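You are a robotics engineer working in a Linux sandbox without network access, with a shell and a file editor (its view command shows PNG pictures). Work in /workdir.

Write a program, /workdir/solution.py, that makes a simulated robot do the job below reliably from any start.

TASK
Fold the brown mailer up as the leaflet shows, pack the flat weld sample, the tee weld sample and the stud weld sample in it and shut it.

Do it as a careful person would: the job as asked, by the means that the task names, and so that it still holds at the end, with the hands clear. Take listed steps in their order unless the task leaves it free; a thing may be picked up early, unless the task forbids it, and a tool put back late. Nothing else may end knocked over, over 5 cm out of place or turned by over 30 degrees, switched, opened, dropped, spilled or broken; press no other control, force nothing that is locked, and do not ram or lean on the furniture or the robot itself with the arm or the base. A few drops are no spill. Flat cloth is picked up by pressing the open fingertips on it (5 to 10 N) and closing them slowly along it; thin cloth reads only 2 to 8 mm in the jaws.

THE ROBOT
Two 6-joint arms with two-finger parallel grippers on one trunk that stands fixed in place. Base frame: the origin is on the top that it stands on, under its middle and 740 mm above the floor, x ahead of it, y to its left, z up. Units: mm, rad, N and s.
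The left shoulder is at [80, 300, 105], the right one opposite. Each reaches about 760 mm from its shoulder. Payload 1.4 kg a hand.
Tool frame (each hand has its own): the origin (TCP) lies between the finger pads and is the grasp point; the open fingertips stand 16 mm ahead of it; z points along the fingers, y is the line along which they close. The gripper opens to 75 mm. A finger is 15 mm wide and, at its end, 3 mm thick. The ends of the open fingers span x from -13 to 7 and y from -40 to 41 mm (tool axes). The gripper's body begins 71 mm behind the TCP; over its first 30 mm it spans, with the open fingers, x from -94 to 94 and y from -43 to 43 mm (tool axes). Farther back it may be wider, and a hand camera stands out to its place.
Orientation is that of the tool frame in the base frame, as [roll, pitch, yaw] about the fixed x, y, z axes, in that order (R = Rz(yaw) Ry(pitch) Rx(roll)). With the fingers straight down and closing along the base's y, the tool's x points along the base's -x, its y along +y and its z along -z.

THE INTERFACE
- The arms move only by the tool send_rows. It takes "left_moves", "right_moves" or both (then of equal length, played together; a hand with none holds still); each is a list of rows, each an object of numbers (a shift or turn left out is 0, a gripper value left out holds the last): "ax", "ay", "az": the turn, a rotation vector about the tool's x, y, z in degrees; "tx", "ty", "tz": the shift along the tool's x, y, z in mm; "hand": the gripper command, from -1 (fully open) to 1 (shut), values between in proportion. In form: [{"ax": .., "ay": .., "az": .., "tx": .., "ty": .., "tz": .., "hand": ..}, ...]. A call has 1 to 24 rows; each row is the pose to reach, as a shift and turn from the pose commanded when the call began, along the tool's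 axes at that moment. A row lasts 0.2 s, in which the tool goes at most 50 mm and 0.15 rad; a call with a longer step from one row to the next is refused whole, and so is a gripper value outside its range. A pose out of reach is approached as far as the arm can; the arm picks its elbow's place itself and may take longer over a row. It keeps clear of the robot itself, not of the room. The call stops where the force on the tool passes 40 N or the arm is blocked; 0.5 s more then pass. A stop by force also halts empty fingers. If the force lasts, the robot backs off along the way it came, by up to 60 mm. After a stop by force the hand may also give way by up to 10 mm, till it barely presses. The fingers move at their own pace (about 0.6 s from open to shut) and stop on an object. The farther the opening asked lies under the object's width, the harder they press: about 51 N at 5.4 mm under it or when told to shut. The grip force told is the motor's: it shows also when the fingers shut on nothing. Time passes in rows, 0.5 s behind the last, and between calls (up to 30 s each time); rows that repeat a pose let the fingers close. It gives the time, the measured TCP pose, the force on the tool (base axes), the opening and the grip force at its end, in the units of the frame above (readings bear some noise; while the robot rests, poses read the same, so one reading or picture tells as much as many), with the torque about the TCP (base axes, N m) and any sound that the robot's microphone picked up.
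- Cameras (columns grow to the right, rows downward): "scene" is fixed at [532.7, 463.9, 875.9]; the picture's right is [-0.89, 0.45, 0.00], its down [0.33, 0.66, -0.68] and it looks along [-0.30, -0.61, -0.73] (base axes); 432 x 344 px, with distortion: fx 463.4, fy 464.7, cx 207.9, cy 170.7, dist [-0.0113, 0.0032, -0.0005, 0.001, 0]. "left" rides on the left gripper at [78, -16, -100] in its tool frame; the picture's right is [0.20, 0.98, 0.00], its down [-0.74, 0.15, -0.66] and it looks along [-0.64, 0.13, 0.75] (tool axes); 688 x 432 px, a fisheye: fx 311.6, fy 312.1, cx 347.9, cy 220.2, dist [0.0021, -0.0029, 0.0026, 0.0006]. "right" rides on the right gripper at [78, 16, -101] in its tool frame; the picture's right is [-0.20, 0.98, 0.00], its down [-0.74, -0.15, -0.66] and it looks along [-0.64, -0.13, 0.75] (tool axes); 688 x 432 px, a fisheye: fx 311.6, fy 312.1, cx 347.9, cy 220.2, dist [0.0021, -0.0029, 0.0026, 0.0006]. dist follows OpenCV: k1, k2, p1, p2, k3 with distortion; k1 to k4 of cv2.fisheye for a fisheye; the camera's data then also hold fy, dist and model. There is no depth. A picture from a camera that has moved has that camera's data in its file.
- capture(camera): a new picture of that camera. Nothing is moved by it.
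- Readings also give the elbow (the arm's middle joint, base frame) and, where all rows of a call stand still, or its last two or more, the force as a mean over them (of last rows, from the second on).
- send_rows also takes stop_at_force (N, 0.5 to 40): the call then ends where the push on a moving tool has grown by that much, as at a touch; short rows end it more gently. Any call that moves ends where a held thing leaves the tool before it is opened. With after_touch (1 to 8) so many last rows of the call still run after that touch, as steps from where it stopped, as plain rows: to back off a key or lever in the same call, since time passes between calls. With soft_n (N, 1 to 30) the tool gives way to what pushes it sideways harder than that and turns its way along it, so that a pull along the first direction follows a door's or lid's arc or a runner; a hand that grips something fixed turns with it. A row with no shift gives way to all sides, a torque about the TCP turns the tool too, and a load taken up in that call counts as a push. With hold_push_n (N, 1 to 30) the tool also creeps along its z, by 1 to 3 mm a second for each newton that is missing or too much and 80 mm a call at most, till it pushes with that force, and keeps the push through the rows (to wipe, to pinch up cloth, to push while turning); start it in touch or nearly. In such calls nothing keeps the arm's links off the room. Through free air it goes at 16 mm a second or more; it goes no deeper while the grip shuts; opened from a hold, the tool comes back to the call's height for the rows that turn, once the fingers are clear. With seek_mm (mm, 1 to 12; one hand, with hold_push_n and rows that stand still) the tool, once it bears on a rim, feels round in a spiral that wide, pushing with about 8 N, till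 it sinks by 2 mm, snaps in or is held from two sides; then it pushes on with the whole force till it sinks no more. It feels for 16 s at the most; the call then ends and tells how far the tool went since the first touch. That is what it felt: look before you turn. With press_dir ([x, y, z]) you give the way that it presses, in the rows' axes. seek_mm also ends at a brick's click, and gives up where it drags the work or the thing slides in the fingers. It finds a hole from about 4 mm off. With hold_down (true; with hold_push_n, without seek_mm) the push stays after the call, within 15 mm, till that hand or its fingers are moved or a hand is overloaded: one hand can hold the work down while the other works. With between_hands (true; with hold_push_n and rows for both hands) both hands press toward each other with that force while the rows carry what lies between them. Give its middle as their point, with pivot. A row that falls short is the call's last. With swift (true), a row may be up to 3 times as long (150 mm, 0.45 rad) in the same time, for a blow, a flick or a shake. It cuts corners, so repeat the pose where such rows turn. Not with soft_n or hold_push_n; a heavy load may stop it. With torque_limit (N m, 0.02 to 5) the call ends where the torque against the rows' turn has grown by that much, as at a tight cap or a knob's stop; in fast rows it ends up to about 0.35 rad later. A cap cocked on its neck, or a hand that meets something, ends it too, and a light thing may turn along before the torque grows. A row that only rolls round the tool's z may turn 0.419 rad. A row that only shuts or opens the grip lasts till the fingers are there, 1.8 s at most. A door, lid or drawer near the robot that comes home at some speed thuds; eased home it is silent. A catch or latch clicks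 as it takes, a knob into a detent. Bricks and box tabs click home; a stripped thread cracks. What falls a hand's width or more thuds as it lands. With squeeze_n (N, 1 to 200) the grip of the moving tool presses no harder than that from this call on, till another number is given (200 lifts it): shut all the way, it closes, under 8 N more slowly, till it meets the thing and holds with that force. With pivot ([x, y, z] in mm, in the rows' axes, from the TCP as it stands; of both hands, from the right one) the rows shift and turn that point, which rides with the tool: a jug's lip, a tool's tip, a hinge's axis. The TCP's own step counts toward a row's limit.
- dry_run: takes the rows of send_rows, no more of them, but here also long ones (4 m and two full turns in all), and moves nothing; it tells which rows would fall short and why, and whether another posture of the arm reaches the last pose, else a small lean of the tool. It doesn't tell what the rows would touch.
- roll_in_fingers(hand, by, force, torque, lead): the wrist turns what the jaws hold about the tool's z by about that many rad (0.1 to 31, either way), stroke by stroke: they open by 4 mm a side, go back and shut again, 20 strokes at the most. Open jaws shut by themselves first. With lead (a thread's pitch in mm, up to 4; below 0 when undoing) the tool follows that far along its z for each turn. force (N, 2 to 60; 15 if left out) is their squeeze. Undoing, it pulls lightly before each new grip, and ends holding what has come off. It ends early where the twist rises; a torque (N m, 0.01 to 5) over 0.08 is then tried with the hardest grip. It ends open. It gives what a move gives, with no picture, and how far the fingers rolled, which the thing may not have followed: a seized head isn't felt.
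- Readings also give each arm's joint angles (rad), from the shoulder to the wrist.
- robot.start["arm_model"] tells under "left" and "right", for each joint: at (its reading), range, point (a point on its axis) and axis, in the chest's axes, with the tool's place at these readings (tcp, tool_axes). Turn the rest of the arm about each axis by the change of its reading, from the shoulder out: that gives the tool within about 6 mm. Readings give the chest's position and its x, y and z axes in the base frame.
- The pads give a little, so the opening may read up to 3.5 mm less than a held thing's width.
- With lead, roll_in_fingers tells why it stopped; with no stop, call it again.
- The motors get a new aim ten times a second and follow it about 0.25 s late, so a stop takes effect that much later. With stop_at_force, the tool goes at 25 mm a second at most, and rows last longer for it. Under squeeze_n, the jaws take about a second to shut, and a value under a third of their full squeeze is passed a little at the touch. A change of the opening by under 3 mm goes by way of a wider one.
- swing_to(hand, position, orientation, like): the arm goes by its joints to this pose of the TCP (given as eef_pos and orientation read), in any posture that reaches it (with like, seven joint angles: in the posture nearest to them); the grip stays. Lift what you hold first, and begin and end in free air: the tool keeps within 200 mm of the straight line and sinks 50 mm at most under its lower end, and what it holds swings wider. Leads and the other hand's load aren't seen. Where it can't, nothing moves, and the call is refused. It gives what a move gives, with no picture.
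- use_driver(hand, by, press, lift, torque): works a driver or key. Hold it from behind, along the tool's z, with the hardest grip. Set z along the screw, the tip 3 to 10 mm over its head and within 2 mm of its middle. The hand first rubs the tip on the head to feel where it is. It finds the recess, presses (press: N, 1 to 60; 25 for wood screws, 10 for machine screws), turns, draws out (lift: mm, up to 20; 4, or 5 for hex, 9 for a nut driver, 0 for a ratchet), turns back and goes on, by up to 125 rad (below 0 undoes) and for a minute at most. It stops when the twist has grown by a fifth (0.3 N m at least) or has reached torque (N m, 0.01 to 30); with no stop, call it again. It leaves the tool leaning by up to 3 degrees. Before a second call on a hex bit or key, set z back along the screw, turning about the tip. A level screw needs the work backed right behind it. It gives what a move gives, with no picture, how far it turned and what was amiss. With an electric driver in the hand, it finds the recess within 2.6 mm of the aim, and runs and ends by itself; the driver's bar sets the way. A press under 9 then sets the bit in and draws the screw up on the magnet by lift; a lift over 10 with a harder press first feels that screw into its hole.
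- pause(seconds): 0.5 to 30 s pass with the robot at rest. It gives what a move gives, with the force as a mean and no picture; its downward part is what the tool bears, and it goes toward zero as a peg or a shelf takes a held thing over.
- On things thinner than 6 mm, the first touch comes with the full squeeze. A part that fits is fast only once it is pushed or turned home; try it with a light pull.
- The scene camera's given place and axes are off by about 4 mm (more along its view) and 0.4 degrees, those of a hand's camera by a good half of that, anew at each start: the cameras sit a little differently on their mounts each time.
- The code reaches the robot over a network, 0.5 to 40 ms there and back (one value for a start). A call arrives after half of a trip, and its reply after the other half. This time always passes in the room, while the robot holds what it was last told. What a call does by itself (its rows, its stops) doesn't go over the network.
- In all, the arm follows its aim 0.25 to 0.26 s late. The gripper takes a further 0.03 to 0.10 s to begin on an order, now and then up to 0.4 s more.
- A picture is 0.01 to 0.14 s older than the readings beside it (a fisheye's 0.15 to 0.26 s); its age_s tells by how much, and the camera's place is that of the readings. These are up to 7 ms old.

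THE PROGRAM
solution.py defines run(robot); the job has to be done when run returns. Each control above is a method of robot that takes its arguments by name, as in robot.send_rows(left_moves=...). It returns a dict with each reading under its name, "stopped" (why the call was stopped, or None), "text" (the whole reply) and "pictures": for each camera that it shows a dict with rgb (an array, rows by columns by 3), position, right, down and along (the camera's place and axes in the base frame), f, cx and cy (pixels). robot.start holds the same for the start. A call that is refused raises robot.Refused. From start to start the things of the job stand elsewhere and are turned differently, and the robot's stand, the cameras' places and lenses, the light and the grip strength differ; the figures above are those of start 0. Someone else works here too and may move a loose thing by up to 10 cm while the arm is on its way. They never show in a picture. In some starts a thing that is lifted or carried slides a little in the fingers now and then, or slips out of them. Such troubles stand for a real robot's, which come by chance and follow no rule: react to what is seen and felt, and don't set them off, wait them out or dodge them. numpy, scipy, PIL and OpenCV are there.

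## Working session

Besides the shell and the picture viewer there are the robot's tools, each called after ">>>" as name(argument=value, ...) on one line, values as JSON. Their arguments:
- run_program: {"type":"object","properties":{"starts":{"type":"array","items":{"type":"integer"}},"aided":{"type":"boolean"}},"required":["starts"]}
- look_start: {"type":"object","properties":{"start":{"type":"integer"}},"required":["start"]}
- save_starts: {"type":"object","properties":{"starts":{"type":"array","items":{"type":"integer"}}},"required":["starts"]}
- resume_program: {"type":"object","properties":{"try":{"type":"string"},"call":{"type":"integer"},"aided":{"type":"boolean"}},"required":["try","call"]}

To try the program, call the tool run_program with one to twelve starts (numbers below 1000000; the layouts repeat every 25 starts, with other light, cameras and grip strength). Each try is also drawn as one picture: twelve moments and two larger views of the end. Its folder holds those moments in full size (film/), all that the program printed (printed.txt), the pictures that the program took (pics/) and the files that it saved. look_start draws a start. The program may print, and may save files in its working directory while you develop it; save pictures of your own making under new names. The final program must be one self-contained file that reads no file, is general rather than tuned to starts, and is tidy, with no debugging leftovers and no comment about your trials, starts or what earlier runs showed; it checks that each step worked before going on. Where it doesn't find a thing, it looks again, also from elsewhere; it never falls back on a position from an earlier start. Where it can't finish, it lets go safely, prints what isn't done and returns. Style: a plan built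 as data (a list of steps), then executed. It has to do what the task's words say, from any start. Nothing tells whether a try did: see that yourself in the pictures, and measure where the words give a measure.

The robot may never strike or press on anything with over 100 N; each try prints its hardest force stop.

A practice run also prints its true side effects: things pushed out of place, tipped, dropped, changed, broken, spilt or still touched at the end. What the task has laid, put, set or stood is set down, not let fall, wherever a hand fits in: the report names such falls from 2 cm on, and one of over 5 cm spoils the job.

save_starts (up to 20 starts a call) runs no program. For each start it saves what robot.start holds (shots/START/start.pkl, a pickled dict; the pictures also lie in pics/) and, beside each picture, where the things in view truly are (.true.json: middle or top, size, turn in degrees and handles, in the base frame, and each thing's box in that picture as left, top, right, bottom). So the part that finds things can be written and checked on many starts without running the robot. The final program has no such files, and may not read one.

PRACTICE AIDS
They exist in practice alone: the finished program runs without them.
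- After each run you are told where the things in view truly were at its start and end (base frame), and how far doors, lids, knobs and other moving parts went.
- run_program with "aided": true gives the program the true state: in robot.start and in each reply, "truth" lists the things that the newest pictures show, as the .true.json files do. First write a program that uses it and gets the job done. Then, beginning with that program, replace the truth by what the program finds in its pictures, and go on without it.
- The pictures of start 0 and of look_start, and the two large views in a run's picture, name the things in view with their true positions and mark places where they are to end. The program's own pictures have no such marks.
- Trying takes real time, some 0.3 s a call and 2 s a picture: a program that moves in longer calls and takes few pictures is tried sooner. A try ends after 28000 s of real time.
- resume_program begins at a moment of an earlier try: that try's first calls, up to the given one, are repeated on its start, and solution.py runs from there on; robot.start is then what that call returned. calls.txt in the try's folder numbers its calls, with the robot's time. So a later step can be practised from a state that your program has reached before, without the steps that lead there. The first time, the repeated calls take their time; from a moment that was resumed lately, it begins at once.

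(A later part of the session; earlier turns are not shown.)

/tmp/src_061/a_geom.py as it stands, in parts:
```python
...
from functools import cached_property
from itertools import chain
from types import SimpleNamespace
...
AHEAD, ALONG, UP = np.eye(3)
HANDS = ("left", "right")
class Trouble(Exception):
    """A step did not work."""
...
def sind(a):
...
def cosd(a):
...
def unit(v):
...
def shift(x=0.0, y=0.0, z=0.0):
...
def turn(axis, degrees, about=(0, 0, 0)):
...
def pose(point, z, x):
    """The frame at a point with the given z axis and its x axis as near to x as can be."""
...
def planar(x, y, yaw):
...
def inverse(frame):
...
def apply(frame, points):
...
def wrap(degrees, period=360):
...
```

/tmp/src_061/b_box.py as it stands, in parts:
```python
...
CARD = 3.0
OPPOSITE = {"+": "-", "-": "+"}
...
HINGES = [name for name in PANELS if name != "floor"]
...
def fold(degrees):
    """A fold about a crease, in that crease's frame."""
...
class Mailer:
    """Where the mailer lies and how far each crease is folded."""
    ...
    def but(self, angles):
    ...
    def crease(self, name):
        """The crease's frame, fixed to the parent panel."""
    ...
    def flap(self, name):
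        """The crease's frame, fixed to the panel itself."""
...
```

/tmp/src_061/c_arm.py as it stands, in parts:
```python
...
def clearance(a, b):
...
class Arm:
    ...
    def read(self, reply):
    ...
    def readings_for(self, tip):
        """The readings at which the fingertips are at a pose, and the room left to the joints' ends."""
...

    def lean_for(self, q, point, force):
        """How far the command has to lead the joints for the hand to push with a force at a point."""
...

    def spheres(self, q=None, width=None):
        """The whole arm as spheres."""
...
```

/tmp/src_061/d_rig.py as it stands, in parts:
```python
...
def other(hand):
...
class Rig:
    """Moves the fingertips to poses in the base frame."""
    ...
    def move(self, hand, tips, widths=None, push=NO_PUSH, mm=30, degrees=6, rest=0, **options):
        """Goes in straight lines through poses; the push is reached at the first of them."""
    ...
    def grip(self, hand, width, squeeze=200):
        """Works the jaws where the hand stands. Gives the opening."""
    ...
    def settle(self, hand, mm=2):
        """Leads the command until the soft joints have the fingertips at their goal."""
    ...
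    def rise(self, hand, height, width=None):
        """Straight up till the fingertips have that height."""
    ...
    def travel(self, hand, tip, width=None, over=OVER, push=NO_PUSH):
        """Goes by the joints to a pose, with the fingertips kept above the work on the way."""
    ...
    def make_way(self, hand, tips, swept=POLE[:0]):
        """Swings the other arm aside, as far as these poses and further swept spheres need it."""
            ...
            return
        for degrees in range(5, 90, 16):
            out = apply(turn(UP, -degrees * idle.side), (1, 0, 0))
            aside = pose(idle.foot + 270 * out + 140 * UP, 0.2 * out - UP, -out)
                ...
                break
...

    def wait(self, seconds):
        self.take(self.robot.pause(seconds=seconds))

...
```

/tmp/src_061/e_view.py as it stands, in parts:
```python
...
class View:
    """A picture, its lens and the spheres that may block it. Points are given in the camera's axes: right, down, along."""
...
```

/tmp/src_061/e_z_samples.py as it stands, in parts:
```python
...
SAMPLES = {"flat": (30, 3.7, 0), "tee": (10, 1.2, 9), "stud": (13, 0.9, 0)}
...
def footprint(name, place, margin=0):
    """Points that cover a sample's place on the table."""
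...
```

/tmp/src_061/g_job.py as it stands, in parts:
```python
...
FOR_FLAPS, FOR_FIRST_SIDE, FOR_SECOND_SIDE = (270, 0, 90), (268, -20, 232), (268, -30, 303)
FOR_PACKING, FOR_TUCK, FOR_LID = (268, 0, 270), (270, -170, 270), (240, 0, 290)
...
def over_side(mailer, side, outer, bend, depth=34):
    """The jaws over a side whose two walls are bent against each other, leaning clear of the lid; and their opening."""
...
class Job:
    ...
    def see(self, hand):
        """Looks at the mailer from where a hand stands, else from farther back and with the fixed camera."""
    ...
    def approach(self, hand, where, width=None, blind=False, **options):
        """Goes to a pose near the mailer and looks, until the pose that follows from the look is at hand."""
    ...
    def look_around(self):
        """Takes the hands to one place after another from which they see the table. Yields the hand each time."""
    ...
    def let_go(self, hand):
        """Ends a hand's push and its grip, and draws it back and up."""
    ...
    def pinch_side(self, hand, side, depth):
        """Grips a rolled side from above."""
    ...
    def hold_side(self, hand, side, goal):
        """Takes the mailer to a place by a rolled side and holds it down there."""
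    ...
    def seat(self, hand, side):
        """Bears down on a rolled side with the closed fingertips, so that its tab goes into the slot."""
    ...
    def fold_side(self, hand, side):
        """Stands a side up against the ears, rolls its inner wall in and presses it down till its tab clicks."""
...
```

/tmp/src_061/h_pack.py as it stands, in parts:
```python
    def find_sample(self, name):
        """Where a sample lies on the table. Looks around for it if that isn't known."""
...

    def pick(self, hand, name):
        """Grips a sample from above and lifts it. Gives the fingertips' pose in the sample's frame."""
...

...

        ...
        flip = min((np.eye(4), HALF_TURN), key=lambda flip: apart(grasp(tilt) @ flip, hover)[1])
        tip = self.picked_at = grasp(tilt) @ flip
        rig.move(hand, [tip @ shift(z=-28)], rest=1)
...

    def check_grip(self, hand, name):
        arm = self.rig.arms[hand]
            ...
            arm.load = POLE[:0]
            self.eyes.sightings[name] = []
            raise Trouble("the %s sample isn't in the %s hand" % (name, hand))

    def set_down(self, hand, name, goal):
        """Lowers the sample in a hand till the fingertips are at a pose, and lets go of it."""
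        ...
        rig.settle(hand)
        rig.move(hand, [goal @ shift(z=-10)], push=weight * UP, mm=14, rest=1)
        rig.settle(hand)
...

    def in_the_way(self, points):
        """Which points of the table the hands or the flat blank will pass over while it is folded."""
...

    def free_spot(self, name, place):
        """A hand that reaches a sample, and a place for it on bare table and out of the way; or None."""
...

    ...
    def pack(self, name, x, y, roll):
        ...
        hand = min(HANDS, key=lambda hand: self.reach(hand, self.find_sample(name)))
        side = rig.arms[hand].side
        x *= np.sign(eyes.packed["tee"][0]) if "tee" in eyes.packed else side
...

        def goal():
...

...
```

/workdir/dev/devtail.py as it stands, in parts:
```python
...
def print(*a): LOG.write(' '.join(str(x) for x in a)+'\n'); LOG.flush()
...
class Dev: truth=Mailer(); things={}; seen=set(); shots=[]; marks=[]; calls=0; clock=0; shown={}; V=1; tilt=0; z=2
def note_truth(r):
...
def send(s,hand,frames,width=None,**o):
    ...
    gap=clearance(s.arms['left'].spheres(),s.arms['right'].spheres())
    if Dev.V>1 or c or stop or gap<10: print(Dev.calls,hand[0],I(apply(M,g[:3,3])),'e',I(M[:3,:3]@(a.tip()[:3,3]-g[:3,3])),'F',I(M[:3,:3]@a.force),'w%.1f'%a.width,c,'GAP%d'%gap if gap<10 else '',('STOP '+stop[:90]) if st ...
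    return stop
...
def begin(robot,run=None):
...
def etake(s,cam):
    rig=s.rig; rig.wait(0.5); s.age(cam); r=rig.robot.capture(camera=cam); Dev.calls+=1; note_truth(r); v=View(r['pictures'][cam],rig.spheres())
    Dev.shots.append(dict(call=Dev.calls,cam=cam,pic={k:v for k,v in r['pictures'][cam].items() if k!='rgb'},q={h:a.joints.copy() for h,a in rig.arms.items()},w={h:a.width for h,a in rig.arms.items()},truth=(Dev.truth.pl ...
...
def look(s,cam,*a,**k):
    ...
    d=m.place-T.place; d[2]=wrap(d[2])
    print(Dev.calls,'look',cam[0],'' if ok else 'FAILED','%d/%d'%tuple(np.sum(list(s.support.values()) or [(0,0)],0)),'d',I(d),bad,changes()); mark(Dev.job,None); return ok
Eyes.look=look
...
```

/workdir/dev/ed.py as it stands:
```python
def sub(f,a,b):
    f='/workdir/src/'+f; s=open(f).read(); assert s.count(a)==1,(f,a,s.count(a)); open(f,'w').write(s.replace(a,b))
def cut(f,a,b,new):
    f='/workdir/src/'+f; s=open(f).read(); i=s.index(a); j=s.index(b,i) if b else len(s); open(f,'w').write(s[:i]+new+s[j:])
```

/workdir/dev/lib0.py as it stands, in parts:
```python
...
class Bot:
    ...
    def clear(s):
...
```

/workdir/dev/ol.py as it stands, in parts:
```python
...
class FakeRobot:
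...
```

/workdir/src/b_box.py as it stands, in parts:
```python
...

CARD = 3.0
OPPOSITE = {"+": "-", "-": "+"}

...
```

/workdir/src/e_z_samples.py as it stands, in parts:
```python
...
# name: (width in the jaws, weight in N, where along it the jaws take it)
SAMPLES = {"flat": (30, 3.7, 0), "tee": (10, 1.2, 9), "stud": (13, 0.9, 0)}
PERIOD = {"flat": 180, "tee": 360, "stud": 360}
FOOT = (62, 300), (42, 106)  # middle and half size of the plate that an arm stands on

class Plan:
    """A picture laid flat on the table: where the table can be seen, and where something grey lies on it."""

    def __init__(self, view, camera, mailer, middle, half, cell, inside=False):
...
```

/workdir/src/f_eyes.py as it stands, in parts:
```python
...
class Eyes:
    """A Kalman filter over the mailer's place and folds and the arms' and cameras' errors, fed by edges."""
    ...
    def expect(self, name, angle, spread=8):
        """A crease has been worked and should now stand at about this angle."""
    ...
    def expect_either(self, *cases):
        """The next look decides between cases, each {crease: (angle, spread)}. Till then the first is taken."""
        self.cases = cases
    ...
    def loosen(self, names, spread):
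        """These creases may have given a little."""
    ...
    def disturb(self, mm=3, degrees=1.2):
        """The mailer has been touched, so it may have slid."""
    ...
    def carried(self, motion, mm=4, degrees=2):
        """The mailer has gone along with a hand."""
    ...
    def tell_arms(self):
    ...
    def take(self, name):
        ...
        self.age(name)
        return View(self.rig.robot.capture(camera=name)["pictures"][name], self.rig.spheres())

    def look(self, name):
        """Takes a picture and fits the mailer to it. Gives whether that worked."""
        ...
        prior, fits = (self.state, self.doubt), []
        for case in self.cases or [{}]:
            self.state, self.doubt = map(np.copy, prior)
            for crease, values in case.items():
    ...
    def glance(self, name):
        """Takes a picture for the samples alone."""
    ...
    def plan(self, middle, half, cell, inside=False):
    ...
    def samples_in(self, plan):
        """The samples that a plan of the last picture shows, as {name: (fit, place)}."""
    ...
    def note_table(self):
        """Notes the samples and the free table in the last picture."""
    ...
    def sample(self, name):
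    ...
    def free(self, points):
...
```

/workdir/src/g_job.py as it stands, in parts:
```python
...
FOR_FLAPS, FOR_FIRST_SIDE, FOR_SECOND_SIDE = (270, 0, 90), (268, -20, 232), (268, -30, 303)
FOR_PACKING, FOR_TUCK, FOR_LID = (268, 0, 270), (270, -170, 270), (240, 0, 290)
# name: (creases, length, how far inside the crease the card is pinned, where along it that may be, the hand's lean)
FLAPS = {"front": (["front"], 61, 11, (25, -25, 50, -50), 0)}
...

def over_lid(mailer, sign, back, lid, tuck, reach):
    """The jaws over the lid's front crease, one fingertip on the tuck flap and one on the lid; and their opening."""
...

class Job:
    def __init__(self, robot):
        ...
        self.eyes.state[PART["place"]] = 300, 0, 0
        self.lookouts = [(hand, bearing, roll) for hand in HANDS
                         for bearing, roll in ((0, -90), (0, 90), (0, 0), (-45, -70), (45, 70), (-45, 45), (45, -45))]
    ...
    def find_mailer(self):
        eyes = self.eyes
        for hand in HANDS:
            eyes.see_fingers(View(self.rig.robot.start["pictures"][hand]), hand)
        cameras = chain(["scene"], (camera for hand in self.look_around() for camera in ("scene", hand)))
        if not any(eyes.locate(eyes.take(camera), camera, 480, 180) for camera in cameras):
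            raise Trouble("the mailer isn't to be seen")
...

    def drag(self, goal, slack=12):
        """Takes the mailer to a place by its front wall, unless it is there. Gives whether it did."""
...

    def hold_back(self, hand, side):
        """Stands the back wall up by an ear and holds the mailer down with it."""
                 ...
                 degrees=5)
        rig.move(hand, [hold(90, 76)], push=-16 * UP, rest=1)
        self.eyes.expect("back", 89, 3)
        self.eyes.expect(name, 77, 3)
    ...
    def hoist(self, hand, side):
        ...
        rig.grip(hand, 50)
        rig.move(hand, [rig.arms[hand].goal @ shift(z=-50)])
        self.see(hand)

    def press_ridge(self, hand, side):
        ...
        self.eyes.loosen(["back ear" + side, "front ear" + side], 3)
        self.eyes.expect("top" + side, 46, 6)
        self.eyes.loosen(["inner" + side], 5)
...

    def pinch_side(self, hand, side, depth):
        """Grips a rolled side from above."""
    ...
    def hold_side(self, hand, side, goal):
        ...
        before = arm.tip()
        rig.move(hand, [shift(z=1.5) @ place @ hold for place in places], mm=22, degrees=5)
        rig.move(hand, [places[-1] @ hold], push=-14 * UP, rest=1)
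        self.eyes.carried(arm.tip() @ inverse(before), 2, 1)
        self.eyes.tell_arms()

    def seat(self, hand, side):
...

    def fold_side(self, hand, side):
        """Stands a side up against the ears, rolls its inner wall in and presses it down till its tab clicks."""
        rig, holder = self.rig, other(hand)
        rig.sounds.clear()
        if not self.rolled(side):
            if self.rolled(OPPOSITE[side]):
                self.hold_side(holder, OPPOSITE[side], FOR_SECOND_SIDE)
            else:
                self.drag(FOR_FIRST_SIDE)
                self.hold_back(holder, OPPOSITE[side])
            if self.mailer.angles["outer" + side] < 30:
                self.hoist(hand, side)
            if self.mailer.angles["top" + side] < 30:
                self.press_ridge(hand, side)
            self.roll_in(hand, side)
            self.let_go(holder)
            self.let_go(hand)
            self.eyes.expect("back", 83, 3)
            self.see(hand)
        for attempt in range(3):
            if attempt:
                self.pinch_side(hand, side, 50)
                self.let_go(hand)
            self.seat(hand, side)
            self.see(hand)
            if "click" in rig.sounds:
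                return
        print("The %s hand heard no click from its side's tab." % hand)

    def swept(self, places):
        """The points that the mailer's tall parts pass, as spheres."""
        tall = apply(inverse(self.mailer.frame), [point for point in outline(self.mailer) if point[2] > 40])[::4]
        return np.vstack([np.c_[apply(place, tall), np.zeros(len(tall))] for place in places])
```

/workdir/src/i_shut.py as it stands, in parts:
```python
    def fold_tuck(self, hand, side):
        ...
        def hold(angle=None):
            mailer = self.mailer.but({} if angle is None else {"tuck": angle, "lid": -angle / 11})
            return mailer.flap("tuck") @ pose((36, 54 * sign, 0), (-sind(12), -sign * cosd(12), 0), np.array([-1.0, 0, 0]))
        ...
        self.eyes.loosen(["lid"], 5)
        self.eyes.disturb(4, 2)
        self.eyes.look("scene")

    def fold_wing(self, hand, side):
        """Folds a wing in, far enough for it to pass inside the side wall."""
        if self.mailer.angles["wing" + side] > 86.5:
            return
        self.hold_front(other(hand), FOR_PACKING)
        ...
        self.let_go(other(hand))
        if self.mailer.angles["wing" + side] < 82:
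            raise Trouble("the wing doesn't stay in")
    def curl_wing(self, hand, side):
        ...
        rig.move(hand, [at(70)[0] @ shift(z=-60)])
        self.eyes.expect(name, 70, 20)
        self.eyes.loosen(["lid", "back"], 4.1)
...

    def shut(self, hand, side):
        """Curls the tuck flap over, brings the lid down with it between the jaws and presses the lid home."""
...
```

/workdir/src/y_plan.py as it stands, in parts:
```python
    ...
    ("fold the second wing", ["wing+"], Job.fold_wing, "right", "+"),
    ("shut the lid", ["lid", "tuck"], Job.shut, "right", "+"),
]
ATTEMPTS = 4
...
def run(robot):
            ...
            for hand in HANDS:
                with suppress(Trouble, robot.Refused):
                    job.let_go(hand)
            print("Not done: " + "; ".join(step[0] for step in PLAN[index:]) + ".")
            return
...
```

```bash
cd /workdir; python3 - <<'E'
exec(open('dev/ed.py').read())
sub('f_eyes.py','''        for case in self.cases or [{}]:
''','''        for case in self.cases if self.cases and name in HANDS else [{}]:
''')
sub('f_eyes.py','''        """The next look decides between cases, each {crease: (angle, spread)}. Till then the first is taken."""''',
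 '''        """A hand's next look decides between cases, each {crease: (angle, spread)}. Till then the first is taken."""''')
sub('f_eyes.py','''        return View(self.rig.robot.capture(camera=name)["pictures"][name], self.rig.spheres())
''','''        view = View(self.rig.robot.capture(camera=name)["pictures"][name], self.rig.spheres())
        self.warm[name] = max(view.warm, self.warm.get(name, 0))
        view.warm = max(view.warm, self.warm[name] - 0.03)
        return view
''')

# ---- rig
cut('d_rig.py','''        for degrees in range(5, 90, 16):
            out = apply''','    def wait(self','''        for aside in (idle.aside(degrees) for degrees in range(5, 90, 16)):
            if clearance(idle.spheres(idle.readings_for(aside)[0])[:-5], taken) > 80:
                break
        self.travel(idle.name, aside, over=130)

''')
sub('c_arm.py','''    def lean_for(self''','''    def aside(self, degrees):
        """A pose in the air, with the arm swung outward by an angle."""
        out = apply(turn(UP, -degrees * self.side), AHEAD)
        return pose(self.foot + 270 * out + 140 * UP, 0.2 * out - UP, -out)

    def lean_for(self''')

# ---- job
sub('g_job.py','(268, 0, 270), (270, -170, 270), (240, 0, 290)','(268, 0, 270), (264, -170, 270), (240, 0, 290)')
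cut('g_job.py','def over_lid(','class Job:','''def on_lid(mailer, sign, back, lid, slant, radius, width, behind=0):
    """The rear fingertip on the lid's back, which it meets at a slant, the hand leaning aside; and the jaws' opening."""
    frame = mailer.but({"back": back, "lid": lid}).flap("lid") @ shift(radius, 0, -CARD / 2) @ fold(-slant)
    return frame @ pose((2.7, -20 * sign, width / 2 - behind), (-cosd(30), sign * sind(30), 0), sign * ALONG), width


def over_lid(mailer, sign, back, lid, slant, tuck=121):
    """The jaws astride the lid's front crease, the front fingertip holding the tuck flap at an angle."""
    reach, behind = 33 - slant / 9, np.interp(tuck, (95, 112), (15, 0))
    up, _, front = apply(fold(slant + tuck), (reach, 0, -CARD / 2)) - apply(fold(slant), (0, 0, -CARD / 2))
    drop = -up / cosd(slant)
    return on_lid(mailer, sign, back, lid, slant, LID - drop, front + drop * sind(slant) + behind, behind)


''')
sub('b_box.py','CARD = 3.0\n','CARD, LID = 3.0, 99.6\n')
cut('g_job.py','        self.lookouts = [','        self.picked_at','''        self.lookouts = [(hand, bearing * out, roll * out) for bearing, roll in LOOKOUTS
                         for hand, out in zip(HANDS, (1, -1))]
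''')
sub('g_job.py','''# name: (creases, length,''','''# (how far the arm is swung outward, how far the hand is turned outward)
LOOKOUTS = (0, 90), (0, -90), (45, 70), (80, 0), (-45, -70), (60, -45), (0, 0), (-45, 45), (-80, 0)
# name: (creases, length,''')
sub('g_job.py','''        for hand in HANDS:
            self.let_go(hand)
        self.eyes.disturb(8, 4)''','''        for hand in sorted(HANDS, key=lambda hand: self.rig.push[hand].any()):
            self.let_go(hand)
        self.eyes.disturb(8, 4)''')
sub('g_job.py','''    def drag(self, goal''','''    def stand_clear(self):
        """Takes both hands away from the work."""
        for hand in sorted(HANDS, key=lambda hand: self.rig.push[hand].any()):
            self.let_go(hand)
        for hand, arm in self.rig.arms.items():
            self.rig.travel(hand, arm.aside(10), 75, over=150)

    def drag(self, goal''')
sub('g_job.py','''        rig.move(hand, [hold(90, 76)], push=-16 * UP, rest=1)
''','''        self.bear_down(hand, side, hold(90, 76), 16)
''')
sub('g_job.py','''    def hold_back(self''','''    def bear_down(self, hand, side, tip, force):
        """Holds the mailer down by a grip at one side, with a twist that keeps the other side on the table."""
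        twisted = turn(self.mailer.frame[:3, 1], -3 * int(side + "1"), tip[:3, 3]) @ tip
        self.rig.move(hand, [twisted], push=-force * UP, rest=1)

    def hold_back(self''')
sub('g_job.py','''        rig.move(hand, [places[-1] @ hold], push=-14 * UP, rest=1)
        self.eyes.carried(arm.tip() @ inverse(before), 2, 1)
        self.eyes.tell_arms()
''','''        self.eyes.carried(arm.tip() @ inverse(before), 3, 1.5)
        self.eyes.tell_arms()
        self.bear_down(hand, side, places[-1] @ hold, 14)
''')
sub('g_job.py','''for place in places], mm=22, degrees=5)
        self.eyes.carried''','''for place in places], mm=22, degrees=5, rest=1)
        self.eyes.carried''')
sub('g_job.py','''        rig.move(hand, [rig.arms[hand].goal @ shift(z=-50)])
        self.see(hand)
''','''        rig.move(hand, [rig.arms[hand].goal @ shift(z=-50)])
''')
cut('g_job.py','''        self.eyes.expect("top" + side, 46, 6)''','    def pinch_side','''        self.eyes.expect_either({"top" + side: (44, 6)}, {"top" + side: (8, 5)})
        self.eyes.loosen(["inner" + side], 5)
        self.eyes.disturb(2, 1)

    def roll_in(self, hand, side):
        """Closes the jaws over a side, which rolls its inner wall in, and lets them slide down till its tab clicks."""
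        rig, mailer, arm = self.rig, self.mailer, self.rig.arms[hand]
        out = mailer.crease("outer" + side)[:3, 0]
        outer, bend = mailer.angles["outer" + side], mailer.angles["top" + side] + mailer.angles["inner" + side]

        def close(bends, depths):
            ways = [over_side(mailer, side, 90, *values) for values in np.broadcast(bends, depths)]
            rig.move(hand, *zip(*ways), mm=10, rest=1)

        lifting = [over_side(mailer, side, *angles) for angles in np.linspace((outer, bend), (89, 92), 3)]
        rig.travel(hand, shift(*(12 * out + 15 * UP)) @ lifting[0][0], lifting[0][1], over=135)
        rig.settle(hand)
        rig.move(hand, *zip(*lifting), mm=10, rest=1)
        close((100, 110, 120), (35, 41, 47))
        depth = 50
        for _ in range(3):
            close([134], depth)
            rig.settle(hand)
            close((143, 151, 158, 165, 171, 176, 180), depth)
            if rig.grip(hand, 0) > 14:
                depth = 55
                continue
            rig.wait(4)
            rig.move(hand, [shift(z=arm.tip()[2, 3] - arm.goal[2, 3]) @ arm.goal @ shift(z=7)], mm=3, rest=1)
            rig.grip(hand, arm.width - 0.1)
            rig.move(hand, [arm.goal @ shift(z=2)], rest=1)
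            if "click" in rig.sounds:
                break
            close([174], depth)
        close((172, 150, 130), (50, 45, 34))
        rig.move(hand, [arm.goal @ shift(z=-65)])
        rolled = {"outer" + side: (90, 1), "top" + side: (79, 2), "inner" + side: (101, 2)}
        sprung = {"outer" + side: (52, 4.1), "top" + side: (48, 4.1), "inner" + side: (52, 8)}
        self.eyes.expect_either(*[rolled] if "click" in rig.sounds else [sprung, rolled])
        for wall in ("back", "front"):
            self.eyes.expect(wall + " ear" + side, 90, 2)
        self.eyes.disturb(3, 2)

''')
cut('g_job.py','    def fold_side(self','    def swept','''    def fold_side(self, hand, side):
        """Stands a side up against the ears, rolls its inner wall in and presses it down till its tab clicks."""
        rig, holder = self.rig, other(hand)
        rig.sounds.clear()
        if self.rolled(OPPOSITE[side]):
            self.hold_side(holder, OPPOSITE[side], FOR_SECOND_SIDE)
        elif not self.rolled(side):
            self.drag(FOR_FIRST_SIDE)
            self.hold_back(holder, OPPOSITE[side])
        for _ in range(10):
            outer, top = self.mailer.angles["outer" + side], self.mailer.angles["top" + side]
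            if self.rolled(side):
                self.seat(hand, side)
                if "click" in rig.sounds:
                    break
            try:
                if self.rolled(side):
                    self.pinch_side(hand, side, 50)
                    self.let_go(hand)
                else:
                    (self.hoist if outer < 30 else self.press_ridge if top < 28 else self.roll_in)(hand, side)
                self.see(hand)
            except Trouble as trouble:
                print("Working at a side: %s." % trouble)
                self.let_go(hand)
        if not self.rolled(side):
            raise Trouble("the side doesn't stay rolled in")
        if "click" not in rig.sounds:
            print("The %s hand heard no click from its side's tab." % hand)
        self.let_go(holder)
        self.eyes.expect("back", 83, 3)
        self.see(hand)

''')

# ---- shut
sub('i_shut.py','-angle / 11','-angle / 20')
sub('i_shut.py','''        self.eyes.disturb(4, 2)
        self.eyes.look("scene")''','''        self.eyes.disturb(10, 3)
        self.eyes.look("scene")''')
sub('i_shut.py','''        if self.mailer.angles["wing" + side] > 86.5:
            return''','''        if self.mailer.angles["wing" + side] > 80:
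            return''')
sub('i_shut.py','''            if self.mailer.angles["wing" + side] > 86.5:
                break''','''            if self.mailer.angles["wing" + side] > 80:
                break''')
sub('i_shut.py','["wing" + side] < 82','["wing" + side] < 80')
sub('i_shut.py','self.eyes.expect(name, 70, 20)','self.eyes.expect_either({name: (92, 2.5)}, {name: (15, 6)})')
cut('i_shut.py','    def shut(self',None,'''    def lower_lid(self, hand, sign):
        """Curls the tuck flap over and swings the lid down with it between the jaws, till the flap is inside."""
        rig = self.rig

        def curling():
            back, lid, tuck = (self.mailer.angles[name] for name in ("back", "lid", "tuck"))
            return [over_lid(self.mailer, sign, back, lid, min(0, back + lid - 90), angle)
                    for angle in np.linspace(min(tuck, 100) - 9, 121, 6)]

        rig.make_way(hand, [curling()[0][0], over_lid(self.mailer, sign, 90, 73, 28)[0]])
        self.approach(hand, lambda: curling()[0][0] @ shift(z=-40), curling()[0][1], over=curling()[0][0][2, 3] + 25)
        rig.settle(hand)
        rig.move(hand, *zip(*curling()), mm=12, rest=1)
        mailer, back, lid = self.mailer, self.mailer.angles["back"], self.mailer.angles["lid"]
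        self.eyes.expect_either(*LID_CASES)
        stops = [(back, lid, min(0, back + lid - 90)), (90, np.clip(lid + 12, 28, 60), 28), (90, max(52, lid + 14), 28),
                 (90, 73, 28)]
        for first, last in zip(stops, stops[1:]):
            rig.move(hand, *zip(*(over_lid(mailer, sign, *values) for values in np.linspace(first, last, 5)[1:])),
                     push=-3 * UP, mm=10, degrees=4, rest=1)
            rig.settle(hand, 3)
        rig.move(hand, *zip(*(on_lid(mailer, sign, 90, 73, slant, 71, width)
                              for slant, width in np.linspace((28, 34), (73, 64), 6)[1:])), push=-4 * UP, degrees=5, rest=1)
        rig.settle(hand, 3)

    def press_lid(self, hand, sign):
        """Presses the lid home with a fingertip that stands over it, and holds it till its crease has set."""
        rig, mailer = self.rig, self.mailer
        rig.move(hand, *zip(*(on_lid(mailer, sign, 90, lid, lid, 71, 64) for lid in (78, 84, 90))), push=-7 * UP, mm=6,
                 rest=1)
        rig.move(hand, [rig.arms[hand].goal], push=-12 * UP, rest=1)
        rig.wait(20)
        rig.rise(hand, 165)
        self.eyes.expect_either(*LID_CASES)
        self.eyes.disturb(4, 2)
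        self.see(hand)

    def shut(self, hand, side):
        """Shuts the lid with the wings and the tuck flap inside."""
        rig, sign = self.rig, int(side + "1")
        if self.mailer.angles["lid"] < 15:
            self.drag(FOR_LID, 18)
        if self.mailer.angles["lid"] < 62:
            self.lower_lid(hand, sign)
            self.press_lid(hand, sign)
        for _ in range(2):
            if 62 < self.mailer.angles["lid"] < 80:
                rig.travel(hand, shift(z=15) @ on_lid(self.mailer, sign, 90, 73, 73, 71, 64)[0], 64, over=130)
                rig.settle(hand)
                self.press_lid(hand, sign)
        if self.mailer.angles["lid"] < 62:
            raise Trouble("the lid has sprung open")
''')
sub('g_job.py','''# (how far the arm is swung outward''','''# The lid after it has been let go: sprung open, shut, or ajar with the tuck flap inside.
LID_CASES = [{"lid": lid, "tuck": tuck, "back": back} for lid, tuck, back in (
    ((44, 5.5), (77, 3.9), (87, 2.5)), ((89, 2), (88, 2), (90, 1)), ((70, 3), (98, 2), (90, 1)))]
# (how far the arm is swung outward''')
sub('y_plan.py','''["lid", "tuck"], Job.shut, "right", "+"),
''','''[], Job.shut, "right", "+"),
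    ("take the hands away", [], Job.stand_clear),
''')
sub('y_plan.py','''            for hand in HANDS:
                with suppress(Trouble, robot.Refused):
                    job.let_go(hand)
''','''            with suppress(Trouble, robot.Refused):
                job.stand_clear()
''')

# ---- pack
sub('e_z_samples.py','(10, 1.2, 9)','(10, 1.2, 7)')
sub('e_z_samples.py','''

class Plan:''','''

def grasp(name, lean, roll, half):
    """The fingertips' pose in a sample's frame: leaning along it and across it, the sloping fingers clear of its ends."""
    across, _, along = SAMPLES[name]
    height = 4 + 5.5 * sind(lean) + abs(sind(roll)) * (across / 2 + 6)
    tip = turn(AHEAD, roll) @ pose((0, 0, 0), (-sind(lean), 0, -cosd(lean)), AHEAD)
    return shift(along, 0, height) @ turn(UP, half) @ shift(6.5 - lean / 3) @ tip


class Plan:''')
cut('h_pack.py','    def pick(self','    def check_grip','''    def best_grasp(self, hand, name):
        """How awkward a sample is for a hand, and the values of the least awkward grasp."""
        place, options = planar(*self.eyes.sample(name)), []
        for lean, roll, half in product((0, 12, 25, 38), (0, 8, -8, 16, -16), (0, 180)):
            tip = place @ grasp(name, lean, roll, half)
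            room = self.rig.room(hand, [tip, tip @ shift(z=-50)], (), SAMPLES[name][0] + 34)
            options.append((lean + abs(roll) + 4 * max(0, 14 - room) - 0.02 * min(room, 60), (lean, roll, half)))
            if options[-1][0] < 0:
                break
        cost, values = min(options)
        return cost + 0.1 * max(0, self.reach(hand, self.eyes.sample(name)) - 420), values

    def pick(self, hand, name):
        """Grips a sample from above and lifts it. Gives the fingertips' pose in the sample's frame."""
        rig, eyes, arm, (across, weight, _) = self.rig, self.eyes, self.rig.arms[hand], SAMPLES[name]
        for _ in range(4):
            place = self.find_sample(name)
            cost, (lean, roll, half) = self.best_grasp(hand, name)
            if cost > HOPELESS:
                raise Trouble("the %s hand has no room at the %s sample" % (hand, name))
            tip = planar(*place) @ grasp(name, lean, roll, half)
            rig.make_way(hand, [tip])
            rig.travel(hand, tip @ shift(z=-70), across + 34)
            eyes.glance(hand)
            fit, seen = eyes.samples_in(eyes.plan(place, 220, 5)).get(name, (0, None))
            eyes.sightings[name] = [(1, seen)] if fit > 0.55 else []
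            if fit > 0.55 and max(np.hypot(*np.subtract(seen, place)[:2]), abs(wrap(seen[2] - place[2], 180))) < 20:
                break
        else:
            raise Trouble("the %s sample isn't where it was seen" % name)
        half += 180 * (abs(wrap(seen[2] - place[2])) > 90)
        tip = self.picked_at = planar(*seen) @ grasp(name, lean, roll, half)
        rig.move(hand, [tip @ shift(z=-28)], rest=1)
        rig.settle(hand)
        rig.move(hand, [tip], mm=12, rest=1)
        rig.grip(hand, 0)
        self.check_grip(hand, name)
        arm.load = np.array([(x, 0, 11, 16) for x in (-40, -16, 8, 32)], float)
        rig.move(hand, [shift(z=20) @ tip], push=weight * UP, mm=10)
        return grasp(name, lean, 0, half)

''')
sub('h_pack.py','''            self.eyes.sightings[name] = []
            raise Trouble("the %s sample isn't in''','''            raise Trouble("the %s sample isn't in''')
cut('h_pack.py','    def free_spot(self','''        side = rig.arms[hand].side''','''    def free_spot(self, hand, name, hold):
        """A place on bare table and out of the way where a hand can set a sample down; or None."""
        rig, eyes, (x, y, _) = self.rig, self.eyes, self.rig.arms[hand].foot
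        spots = np.array([(x + reach * cosd(bearing), y + reach * sind(bearing), bearing + yaw)
                          for reach in range(170, 380, 15) for bearing in range(-90, 91, 5) for yaw in (0, 90)])
        points = np.array([footprint(name, spot) for spot in spots])
        room = eyes.free(points).min(1)
        for known in (footprint(k, eyes.sample(k)) for k in SAMPLES if k != name and eyes.sample(k) is not None):
            room = np.minimum(room, np.linalg.norm(points[:, :, None] - known, axis=3).min((1, 2)) - 22)
        cost = (0.02 * np.linalg.norm(spots[:, :2] - eyes.sample(name)[:2], axis=1) - np.minimum(room, 26)
                + 0.04 * np.abs(np.hypot(spots[:, 0] - x, spots[:, 1] - y) - 270)
                - 0.06 * np.linalg.norm(spots[:, :2] - FOR_FLAPS[:2], axis=1).clip(0, 400))
        usable = (room > 12) & ~self.in_the_way(points).any(1)
        for spot in spots[usable][np.argsort(cost[usable])[:40]]:
            rooms = [min(rig.room(hand, [planar(*spot) @ turn(UP, half) @ tip], (), 60)
                         for tip in (hold, pose(hold[:3, 3], -UP, hold[:3, 0]))) for half in (0, 180)]
            if max(rooms) > 15:
                return (*spot[:2], spot[2] + 180 * np.argmax(rooms))
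        return None

    def set_aside(self, name):
        """Moves a sample to a place where it is out of the way and easy to take."""
        rig, eyes, lookouts = self.rig, self.eyes, self.look_around()
        grasps = sorted((*self.best_grasp(hand, name), hand) for hand in HANDS)
        if grasps[0][0] > HOPELESS:
            eyes.sightings[name] = []
            raise Trouble("neither hand has room at the %s sample" % name)
        while True:
            spots = [(hand, self.free_spot(hand, name, grasp(name, lean, 0, half)))
                     for cost, (lean, _, half), hand in grasps if cost < min(HOPELESS, grasps[0][0] + 45)]
            hand, spot = next(((hand, spot) for hand, spot in spots if spot), (None, None))
            if spot:
                break
            hand = next(lookouts, None)
            if not hand:
                raise Trouble("there is no free place for the %s sample" % name)
            eyes.glance(hand)
            eyes.note_table()
        hold = self.pick(hand, name)
        spot = self.free_spot(hand, name, hold) or spot
        rig.make_way(hand, [planar(*spot) @ hold])
        rig.travel(hand, shift(z=40) @ planar(*spot) @ hold, over=48, push=SAMPLES[name][1] * UP)
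        self.set_down(hand, name, planar(*spot) @ hold)
        eyes.sightings[name] = [(1, spot)]
        eyes.disturb(2, 1)

    def clear_away(self, name):
        """Sets a sample aside if it lies where the mailer is to be folded, or where it is awkward to take."""
        if (self.in_the_way(footprint(name, self.find_sample(name))).any()
                or min(self.best_grasp(hand, name)[0] for hand in HANDS) > 10):
            self.set_aside(name)

    def pack(self, name, x, y, roll):
        """Lays a sample on the mailer's floor, x toward the hand that brought the tee or brings this one."""
        rig, eyes = self.rig, self.eyes
        self.drag(FOR_PACKING, 18)
        self.find_sample(name)
        if min(self.best_grasp(hand, name)[0] for hand in HANDS) > 24:
            self.set_aside(name)
        hand = min(HANDS, key=lambda hand: self.best_grasp(hand, name)[0])
''')
sub('e_z_samples.py','PERIOD =','HOPELESS = 110  # how awkward a grasp may be at the most\nPERIOD =')
sub('a_geom.py','import chain','import chain, product')
sub('h_pack.py','''rig.move(hand, [goal @ shift(z=-10)], push''','''rig.move(hand, [shift(z=10) @ goal], push''')
s=open('dev/devtail.py').read()
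s=s.replace("""r=rig.robot.capture(camera=cam); Dev.calls+=1; note_truth(r); v=View(r['pictures'][cam],rig.spheres())""","""r=rig.robot.capture(camera=cam); Dev.calls+=1; note_truth(r); v=View(r['pictures'][cam],rig.spheres()); s.warm[cam]=max(v.warm,s.warm.get(cam,0)); v.warm=max(v.warm,s.warm[cam]-0.03)""")
s=s.replace("""'%d/%d'%tuple(np.sum(list(s.support.values()) or [(0,0)],0))""","""'s%d'%s.support""")
s=s.replace("""'w%.1f'%a.width,c,""","""'w%.1f/%d'%(a.width,Dev.reply[hand+'_finger_force']),c,""")
s=s.replace("if Dev.V>1 or c or stop","if Dev.V>1 or c or Dev.loud or stop").replace("V=1;","V=1; loud=0;")
s+='''
def _loud(name):
    f=getattr(Job,name)
    def g(*a):
        print('--',Dev.calls,name); Dev.loud=1
        try: return f(*a)
        finally: Dev.loud=0
    setattr(Job,name,g)
for _n in('roll_in','lower_lid','press_lid'): _loud(_n)
'''
open('dev/devtail.py','w').write(s)
s=open('dev/fake2').read()
s=s.replace("""_ex=Eyes.expect
Eyes.expect=lambda s,k,a,sp=8:_ex(s,k,90 if (k,a)==('lid',70) else a,sp)""","""_ee=Eyes.expect_either; NL=[0]
def ee(s,*c):
    if 'lid' in c[0]:
        NL[0]+=1; c=[c[0] if NL[0]<=2*int(os.environ.get('RETRY',0)) else c[2] if NL[0]==2+2*int(os.environ.get('RETRY',0)) else c[1]]
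    _ee(s,*(c[::-1] if len(c[0])==3 and 'lid' not in c[0] else c)); s.cases=[]
Eyes.expect_either=ee""")
open('dev/fake2','w').write(s)
E
cat > /tmp/e1.py <<'E'
def run(robot):
    job=begin(robot); plan(job)
    if not Dev.marks[-1]['label'].startswith('23'):
        with suppress(Exception): job.stand_clear()
E
dev/mk2 < /tmp/e1.py; time RETRY=1 dev/fake2 0
```

```text
2 0 find the mailer t=0 pics=1 {'gap': 999, 'pole': 999, 'table': 999, 'short': 0}
5 1 aim the right hand t=10 pics=4 {'gap': 250, 'pole': 31, 'table': 118, 'short': 0}
11 2 aim the left hand t=29 pics=8 {'gap': 67, 'pole': 25, 'table': 113, 'short': 0}
26 3 clear the flat sample away t=50 pics=8 {'gap': 107, 'pole': 80, 'table': 35, 'short': 0}
43 4 clear the tee sample away t=84 pics=8 {'gap': 308, 'pole': 26, 'table': 39, 'short': 0}
59 5 clear the stud sample away t=113 pics=8 {'gap': 266, 'pole': 162, 'table': 36, 'short': 0}
92 6 raise the front wall t=179 pics=12 {'gap': 205, 'pole': 19, 'table': -3, 'short': 0}
92 7 square the front wall t=179 pics=12 {'gap': 999, 'pole': 999, 'table': 999, 'short': 0}
125 8 raise the first side's edge t=230 pics=17 {'gap': 214, 'pole': 85, 'table': -13, 'short': 0}
148 9 raise the second side's edge t=266 pics=20 {'gap': 55, 'pole': 85, 'table': -13, 'short': 0}
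185 10 fold the first back ear t=338 pics=24 {'gap': 67, 'pole': 36, 'table': -30, 'short': 0}
221 11 fold the second back ear t=411 pics=28 {'gap': 65, 'pole': 52, 'table': -17, 'short': 0}
241 12 fold the first front ear t=457 pics=31 {'gap': 29, 'pole': 117, 'table': 21, 'short': 0}
259 13 fold the second front ear t=497 pics=34 {'gap': 29, 'pole': 145, 'table': 21, 'short': 0}
352 14 fold the back wall and one side t=646 pics=44 {'gap': 23, 'pole': 34, 'table': 19, 'short': 0}
426 15 fold the other side t=769 pics=50 {'gap': 15, 'pole': 43, 'table': 32, 'short': 0}
454 16 pack the flat sample t=813 pics=54 {'gap': 15, 'pole': 89, 'table': 32, 'short': 0}
468 17 pack the tee sample t=835 pics=56 {'gap': 169, 'pole': 106, 'table': 39, 'short': 0}
# route l 26 rows margin 17, 4.8s
484 18 pack the stud sample t=862 pics=58 {'gap': 97, 'pole': 136, 'table': 37, 'short': 0}
# route r 14 rows margin 2, 0.3s
505 19 fold the tuck flap t=913 pics=62 {'gap': 111, 'pole': 128, 'table': 53, 'short': 0}
# route r 15 rows margin 1, 0.4s
526 20 fold the first wing t=961 pics=65 {'gap': 35, 'pole': 136, 'table': 66, 'short': 0}
# route l 28 rows margin 1, 0.6s
549 21 fold the second wing t=1011 pics=68 {'gap': 35, 'pole': 101, 'table': 66, 'short': 0}
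# route r 27 rows margin 1, 0.5s
Trying to shut the lid: the lid has sprung open.
TROUBLE recover
577 None t=1077 pics=72 {'gap': 90, 'pole': 87, 'table': 60, 'short': 0}
581 recovered t=1086 pics=75 {'gap': 242, 'pole': 133, 'table': 121, 'short': 0}
604 22 shut the lid t=1156 pics=78 {'gap': 250, 'pole': 88, 'table': 61, 'short': 0}
609 23 take the hands away t=1162 pics=78 {'gap': 284, 'pole': 173, 'table': 121, 'short': 0}Traceback (most recent call last):
  File "/workdir/dev/fake2", line 86, in <module>
    G['FAKE']=1; G['run'](r)
                 ~~~~~~~~^^^
  File "solution.py", line 2240, in run
    if not Dev.marks[-1]['label'].startswith('23'):
           ~~~~~~~~~^^^^
IndexError: list index out of range

real	0m39.997s
user	0m35.719s
sys	0m0.340s
```

```bash
cd /workdir; python3 - <<'E'
exec(open('dev/ed.py').read())
cut('g_job.py','''            rig.move(hand, [shift(z=arm.tip()[2, 3] - arm.goal''','''            if "click" in rig.sounds:
                break
            close([174]''','''            rig.move(hand, [shift(z=-2) @ arm.tip()], push=15 * unit(arm.goal[:3, 2] - 2.3 * UP), rest=1)
            rig.grip(hand, arm.width - 0.1)
            rig.move(hand, [arm.tip()])
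''')
E
cat > /tmp/t3.py <<'E'
exec(open('/workdir/dev/ol.py').read())
rig=Rig(FakeRobot(3))
A={'front':90,'back':83,'tuck':75}
for s in '+-': A|={'outer'+s:90,'top'+s:86,'inner'+s:94,'back ear'+s:90,'front ear'+s:90,'wing'+s:93}
for place in [(240,0,290),(255,0,290),(265,0,290),(265,0,275),(265,0,305),(265,0,320),(265,30,290),(265,-30,290),(265,-30,305),(265,30,305),(265,-60,290)]:
    m=Mailer(place,A); rig.mailer=m; r=lambda tips:'%4d'%rig.room('right',[t[0] for t in tips],HINGES,40)
    print(place,'hover',r([(over_lid(m,1,83,0,-7,66)[0]@shift(z=-40),)]),'curl',r([over_lid(m,1,83,0,-7,a) for a in (66,121)]),'swing',*[r([over_lid(m,1,90,l,28)]) for l in (28,52,73)],
      'press',r([on_lid(m,1,90,l,l,71,64) for l in (73,90)]),'up',r([(shift(z=100)@on_lid(m,1,90,90,90,71,64)[0],)]),'retry',*[r([(over_lid(m,1,90,l,0,68)[0]@shift(z=-40),),over_lid(m,1,90,l,0,121)]) for l in (35,45,55)])
m=Mailer((0,0,0),A)
for v in [(83,0,-7,66),(83,0,-7,100),(83,0,-7,121),(90,28,28),(90,52,28),(90,73,28),(90,45,0,68),(90,45,0,121)]:
    t,w=over_lid(m,1,*v); print(v,t[:3,3],t[:3,2].round(2)*10,t[:3,0]*10,round(w,1))
for v in [(90,73,28,71,34),(90,73,73,71,64),(90,90,90,71,64)]:
    t,w=on_lid(m,1,*v); print(v,t[:3,3],t[:3,2].round(2)*10,t[:3,0]*10,round(w,1))
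E
python3 /tmp/t3.py
```

```text
(240, 0, 290) hover    6 curl   24 swing   24   19   21 press   17 up   17 retry   21   22   21
(255, 0, 290) hover    3 curl   21 swing   27   23   25 press   21 up   21 retry   25   26   24
(265, 0, 290) hover    0 curl   19 swing   29   26   27 press   24 up   24 retry   27   28   25
(265, 0, 275) hover   12 curl    4 swing   -4  -10   -6 press  -17 up  -17 retry   -8  -11  -12
(265, 0, 305) hover  -99 curl   -5 swing   28   53   46 press   48 up   17 retry   53   53   38
(265, 0, 320) hover  -99 curl  -99 swing    8   53   53 press   28 up   -1 retry   53   53   53
(265, 30, 290) hover    2 curl   21 swing   20   17   20 press   14 up   14 retry   19   21   23
(265, -30, 290) hover   -2 curl   16 swing   39   36   27 press   36 up   28 retry   37   33  -16
(265, -30, 305) hover  -99 curl   -5 swing   25   53   44 press   43 up   12 retry   53   53   37
(265, 30, 305) hover  -99 curl   -7 swing   31   51   50 press   51 up   21 retry   51   51   42
(265, -60, 290) hover   -5 curl   12 swing   38   50   26 press   50 up   21 retry   50   15  -42
(83, 0, -7, 66) [ 20.   66.4 182.2] [-5.  -0.  -8.7] [-8.7  0.   5. ] 47.0
(83, 0, -7, 100) [ 20.   60.2 163.2] [-5.  -0.  -8.7] [-8.7  0.   5. ] 45.9
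(83, 0, -7, 121) [ 20.   55.3 151.1] [-5.  -0.  -8.7] [-8.7  0.   5. ] 31.5
(90, 28, 28) [ 20.    3.9 128.2] [-5.  -0.  -8.7] [-8.7  0.   5. ] 31.6
(90, 52, 28) [ 20.  -18.8 103.1] [-5.   3.5 -7.9] [-8.7 -2.   4.6] 31.6
(90, 73, 28) [ 20.  -28.7  75.2] [-5.   6.1 -6.1] [-8.7 -3.5  3.5] 31.6
(90, 45, 0, 68) [ 20.  -35.3 139.7] [-5.   6.1 -6.1] [-8.7 -3.5  3.5] 46.5
(90, 45, 0, 121) [ 20.  -19.5 113.9] [-5.   6.1 -6.1] [-8.7 -3.5  3.5] 30.6
(90, 73, 28, 71, 34) [ 20.  -29.9  74.5] [-5.   6.1 -6.1] [-8.7 -3.5  3.5] 34
(90, 73, 73, 71, 64) [ 20.  -48.   87.3] [-5.  -0.  -8.7] [-8.7  0.   5. ] 64
(90, 90, 90, 71, 64) [ 20.  -51.5  66.6] [-5.  -0.  -8.7] [-8.7  0.   5. ] 64
```

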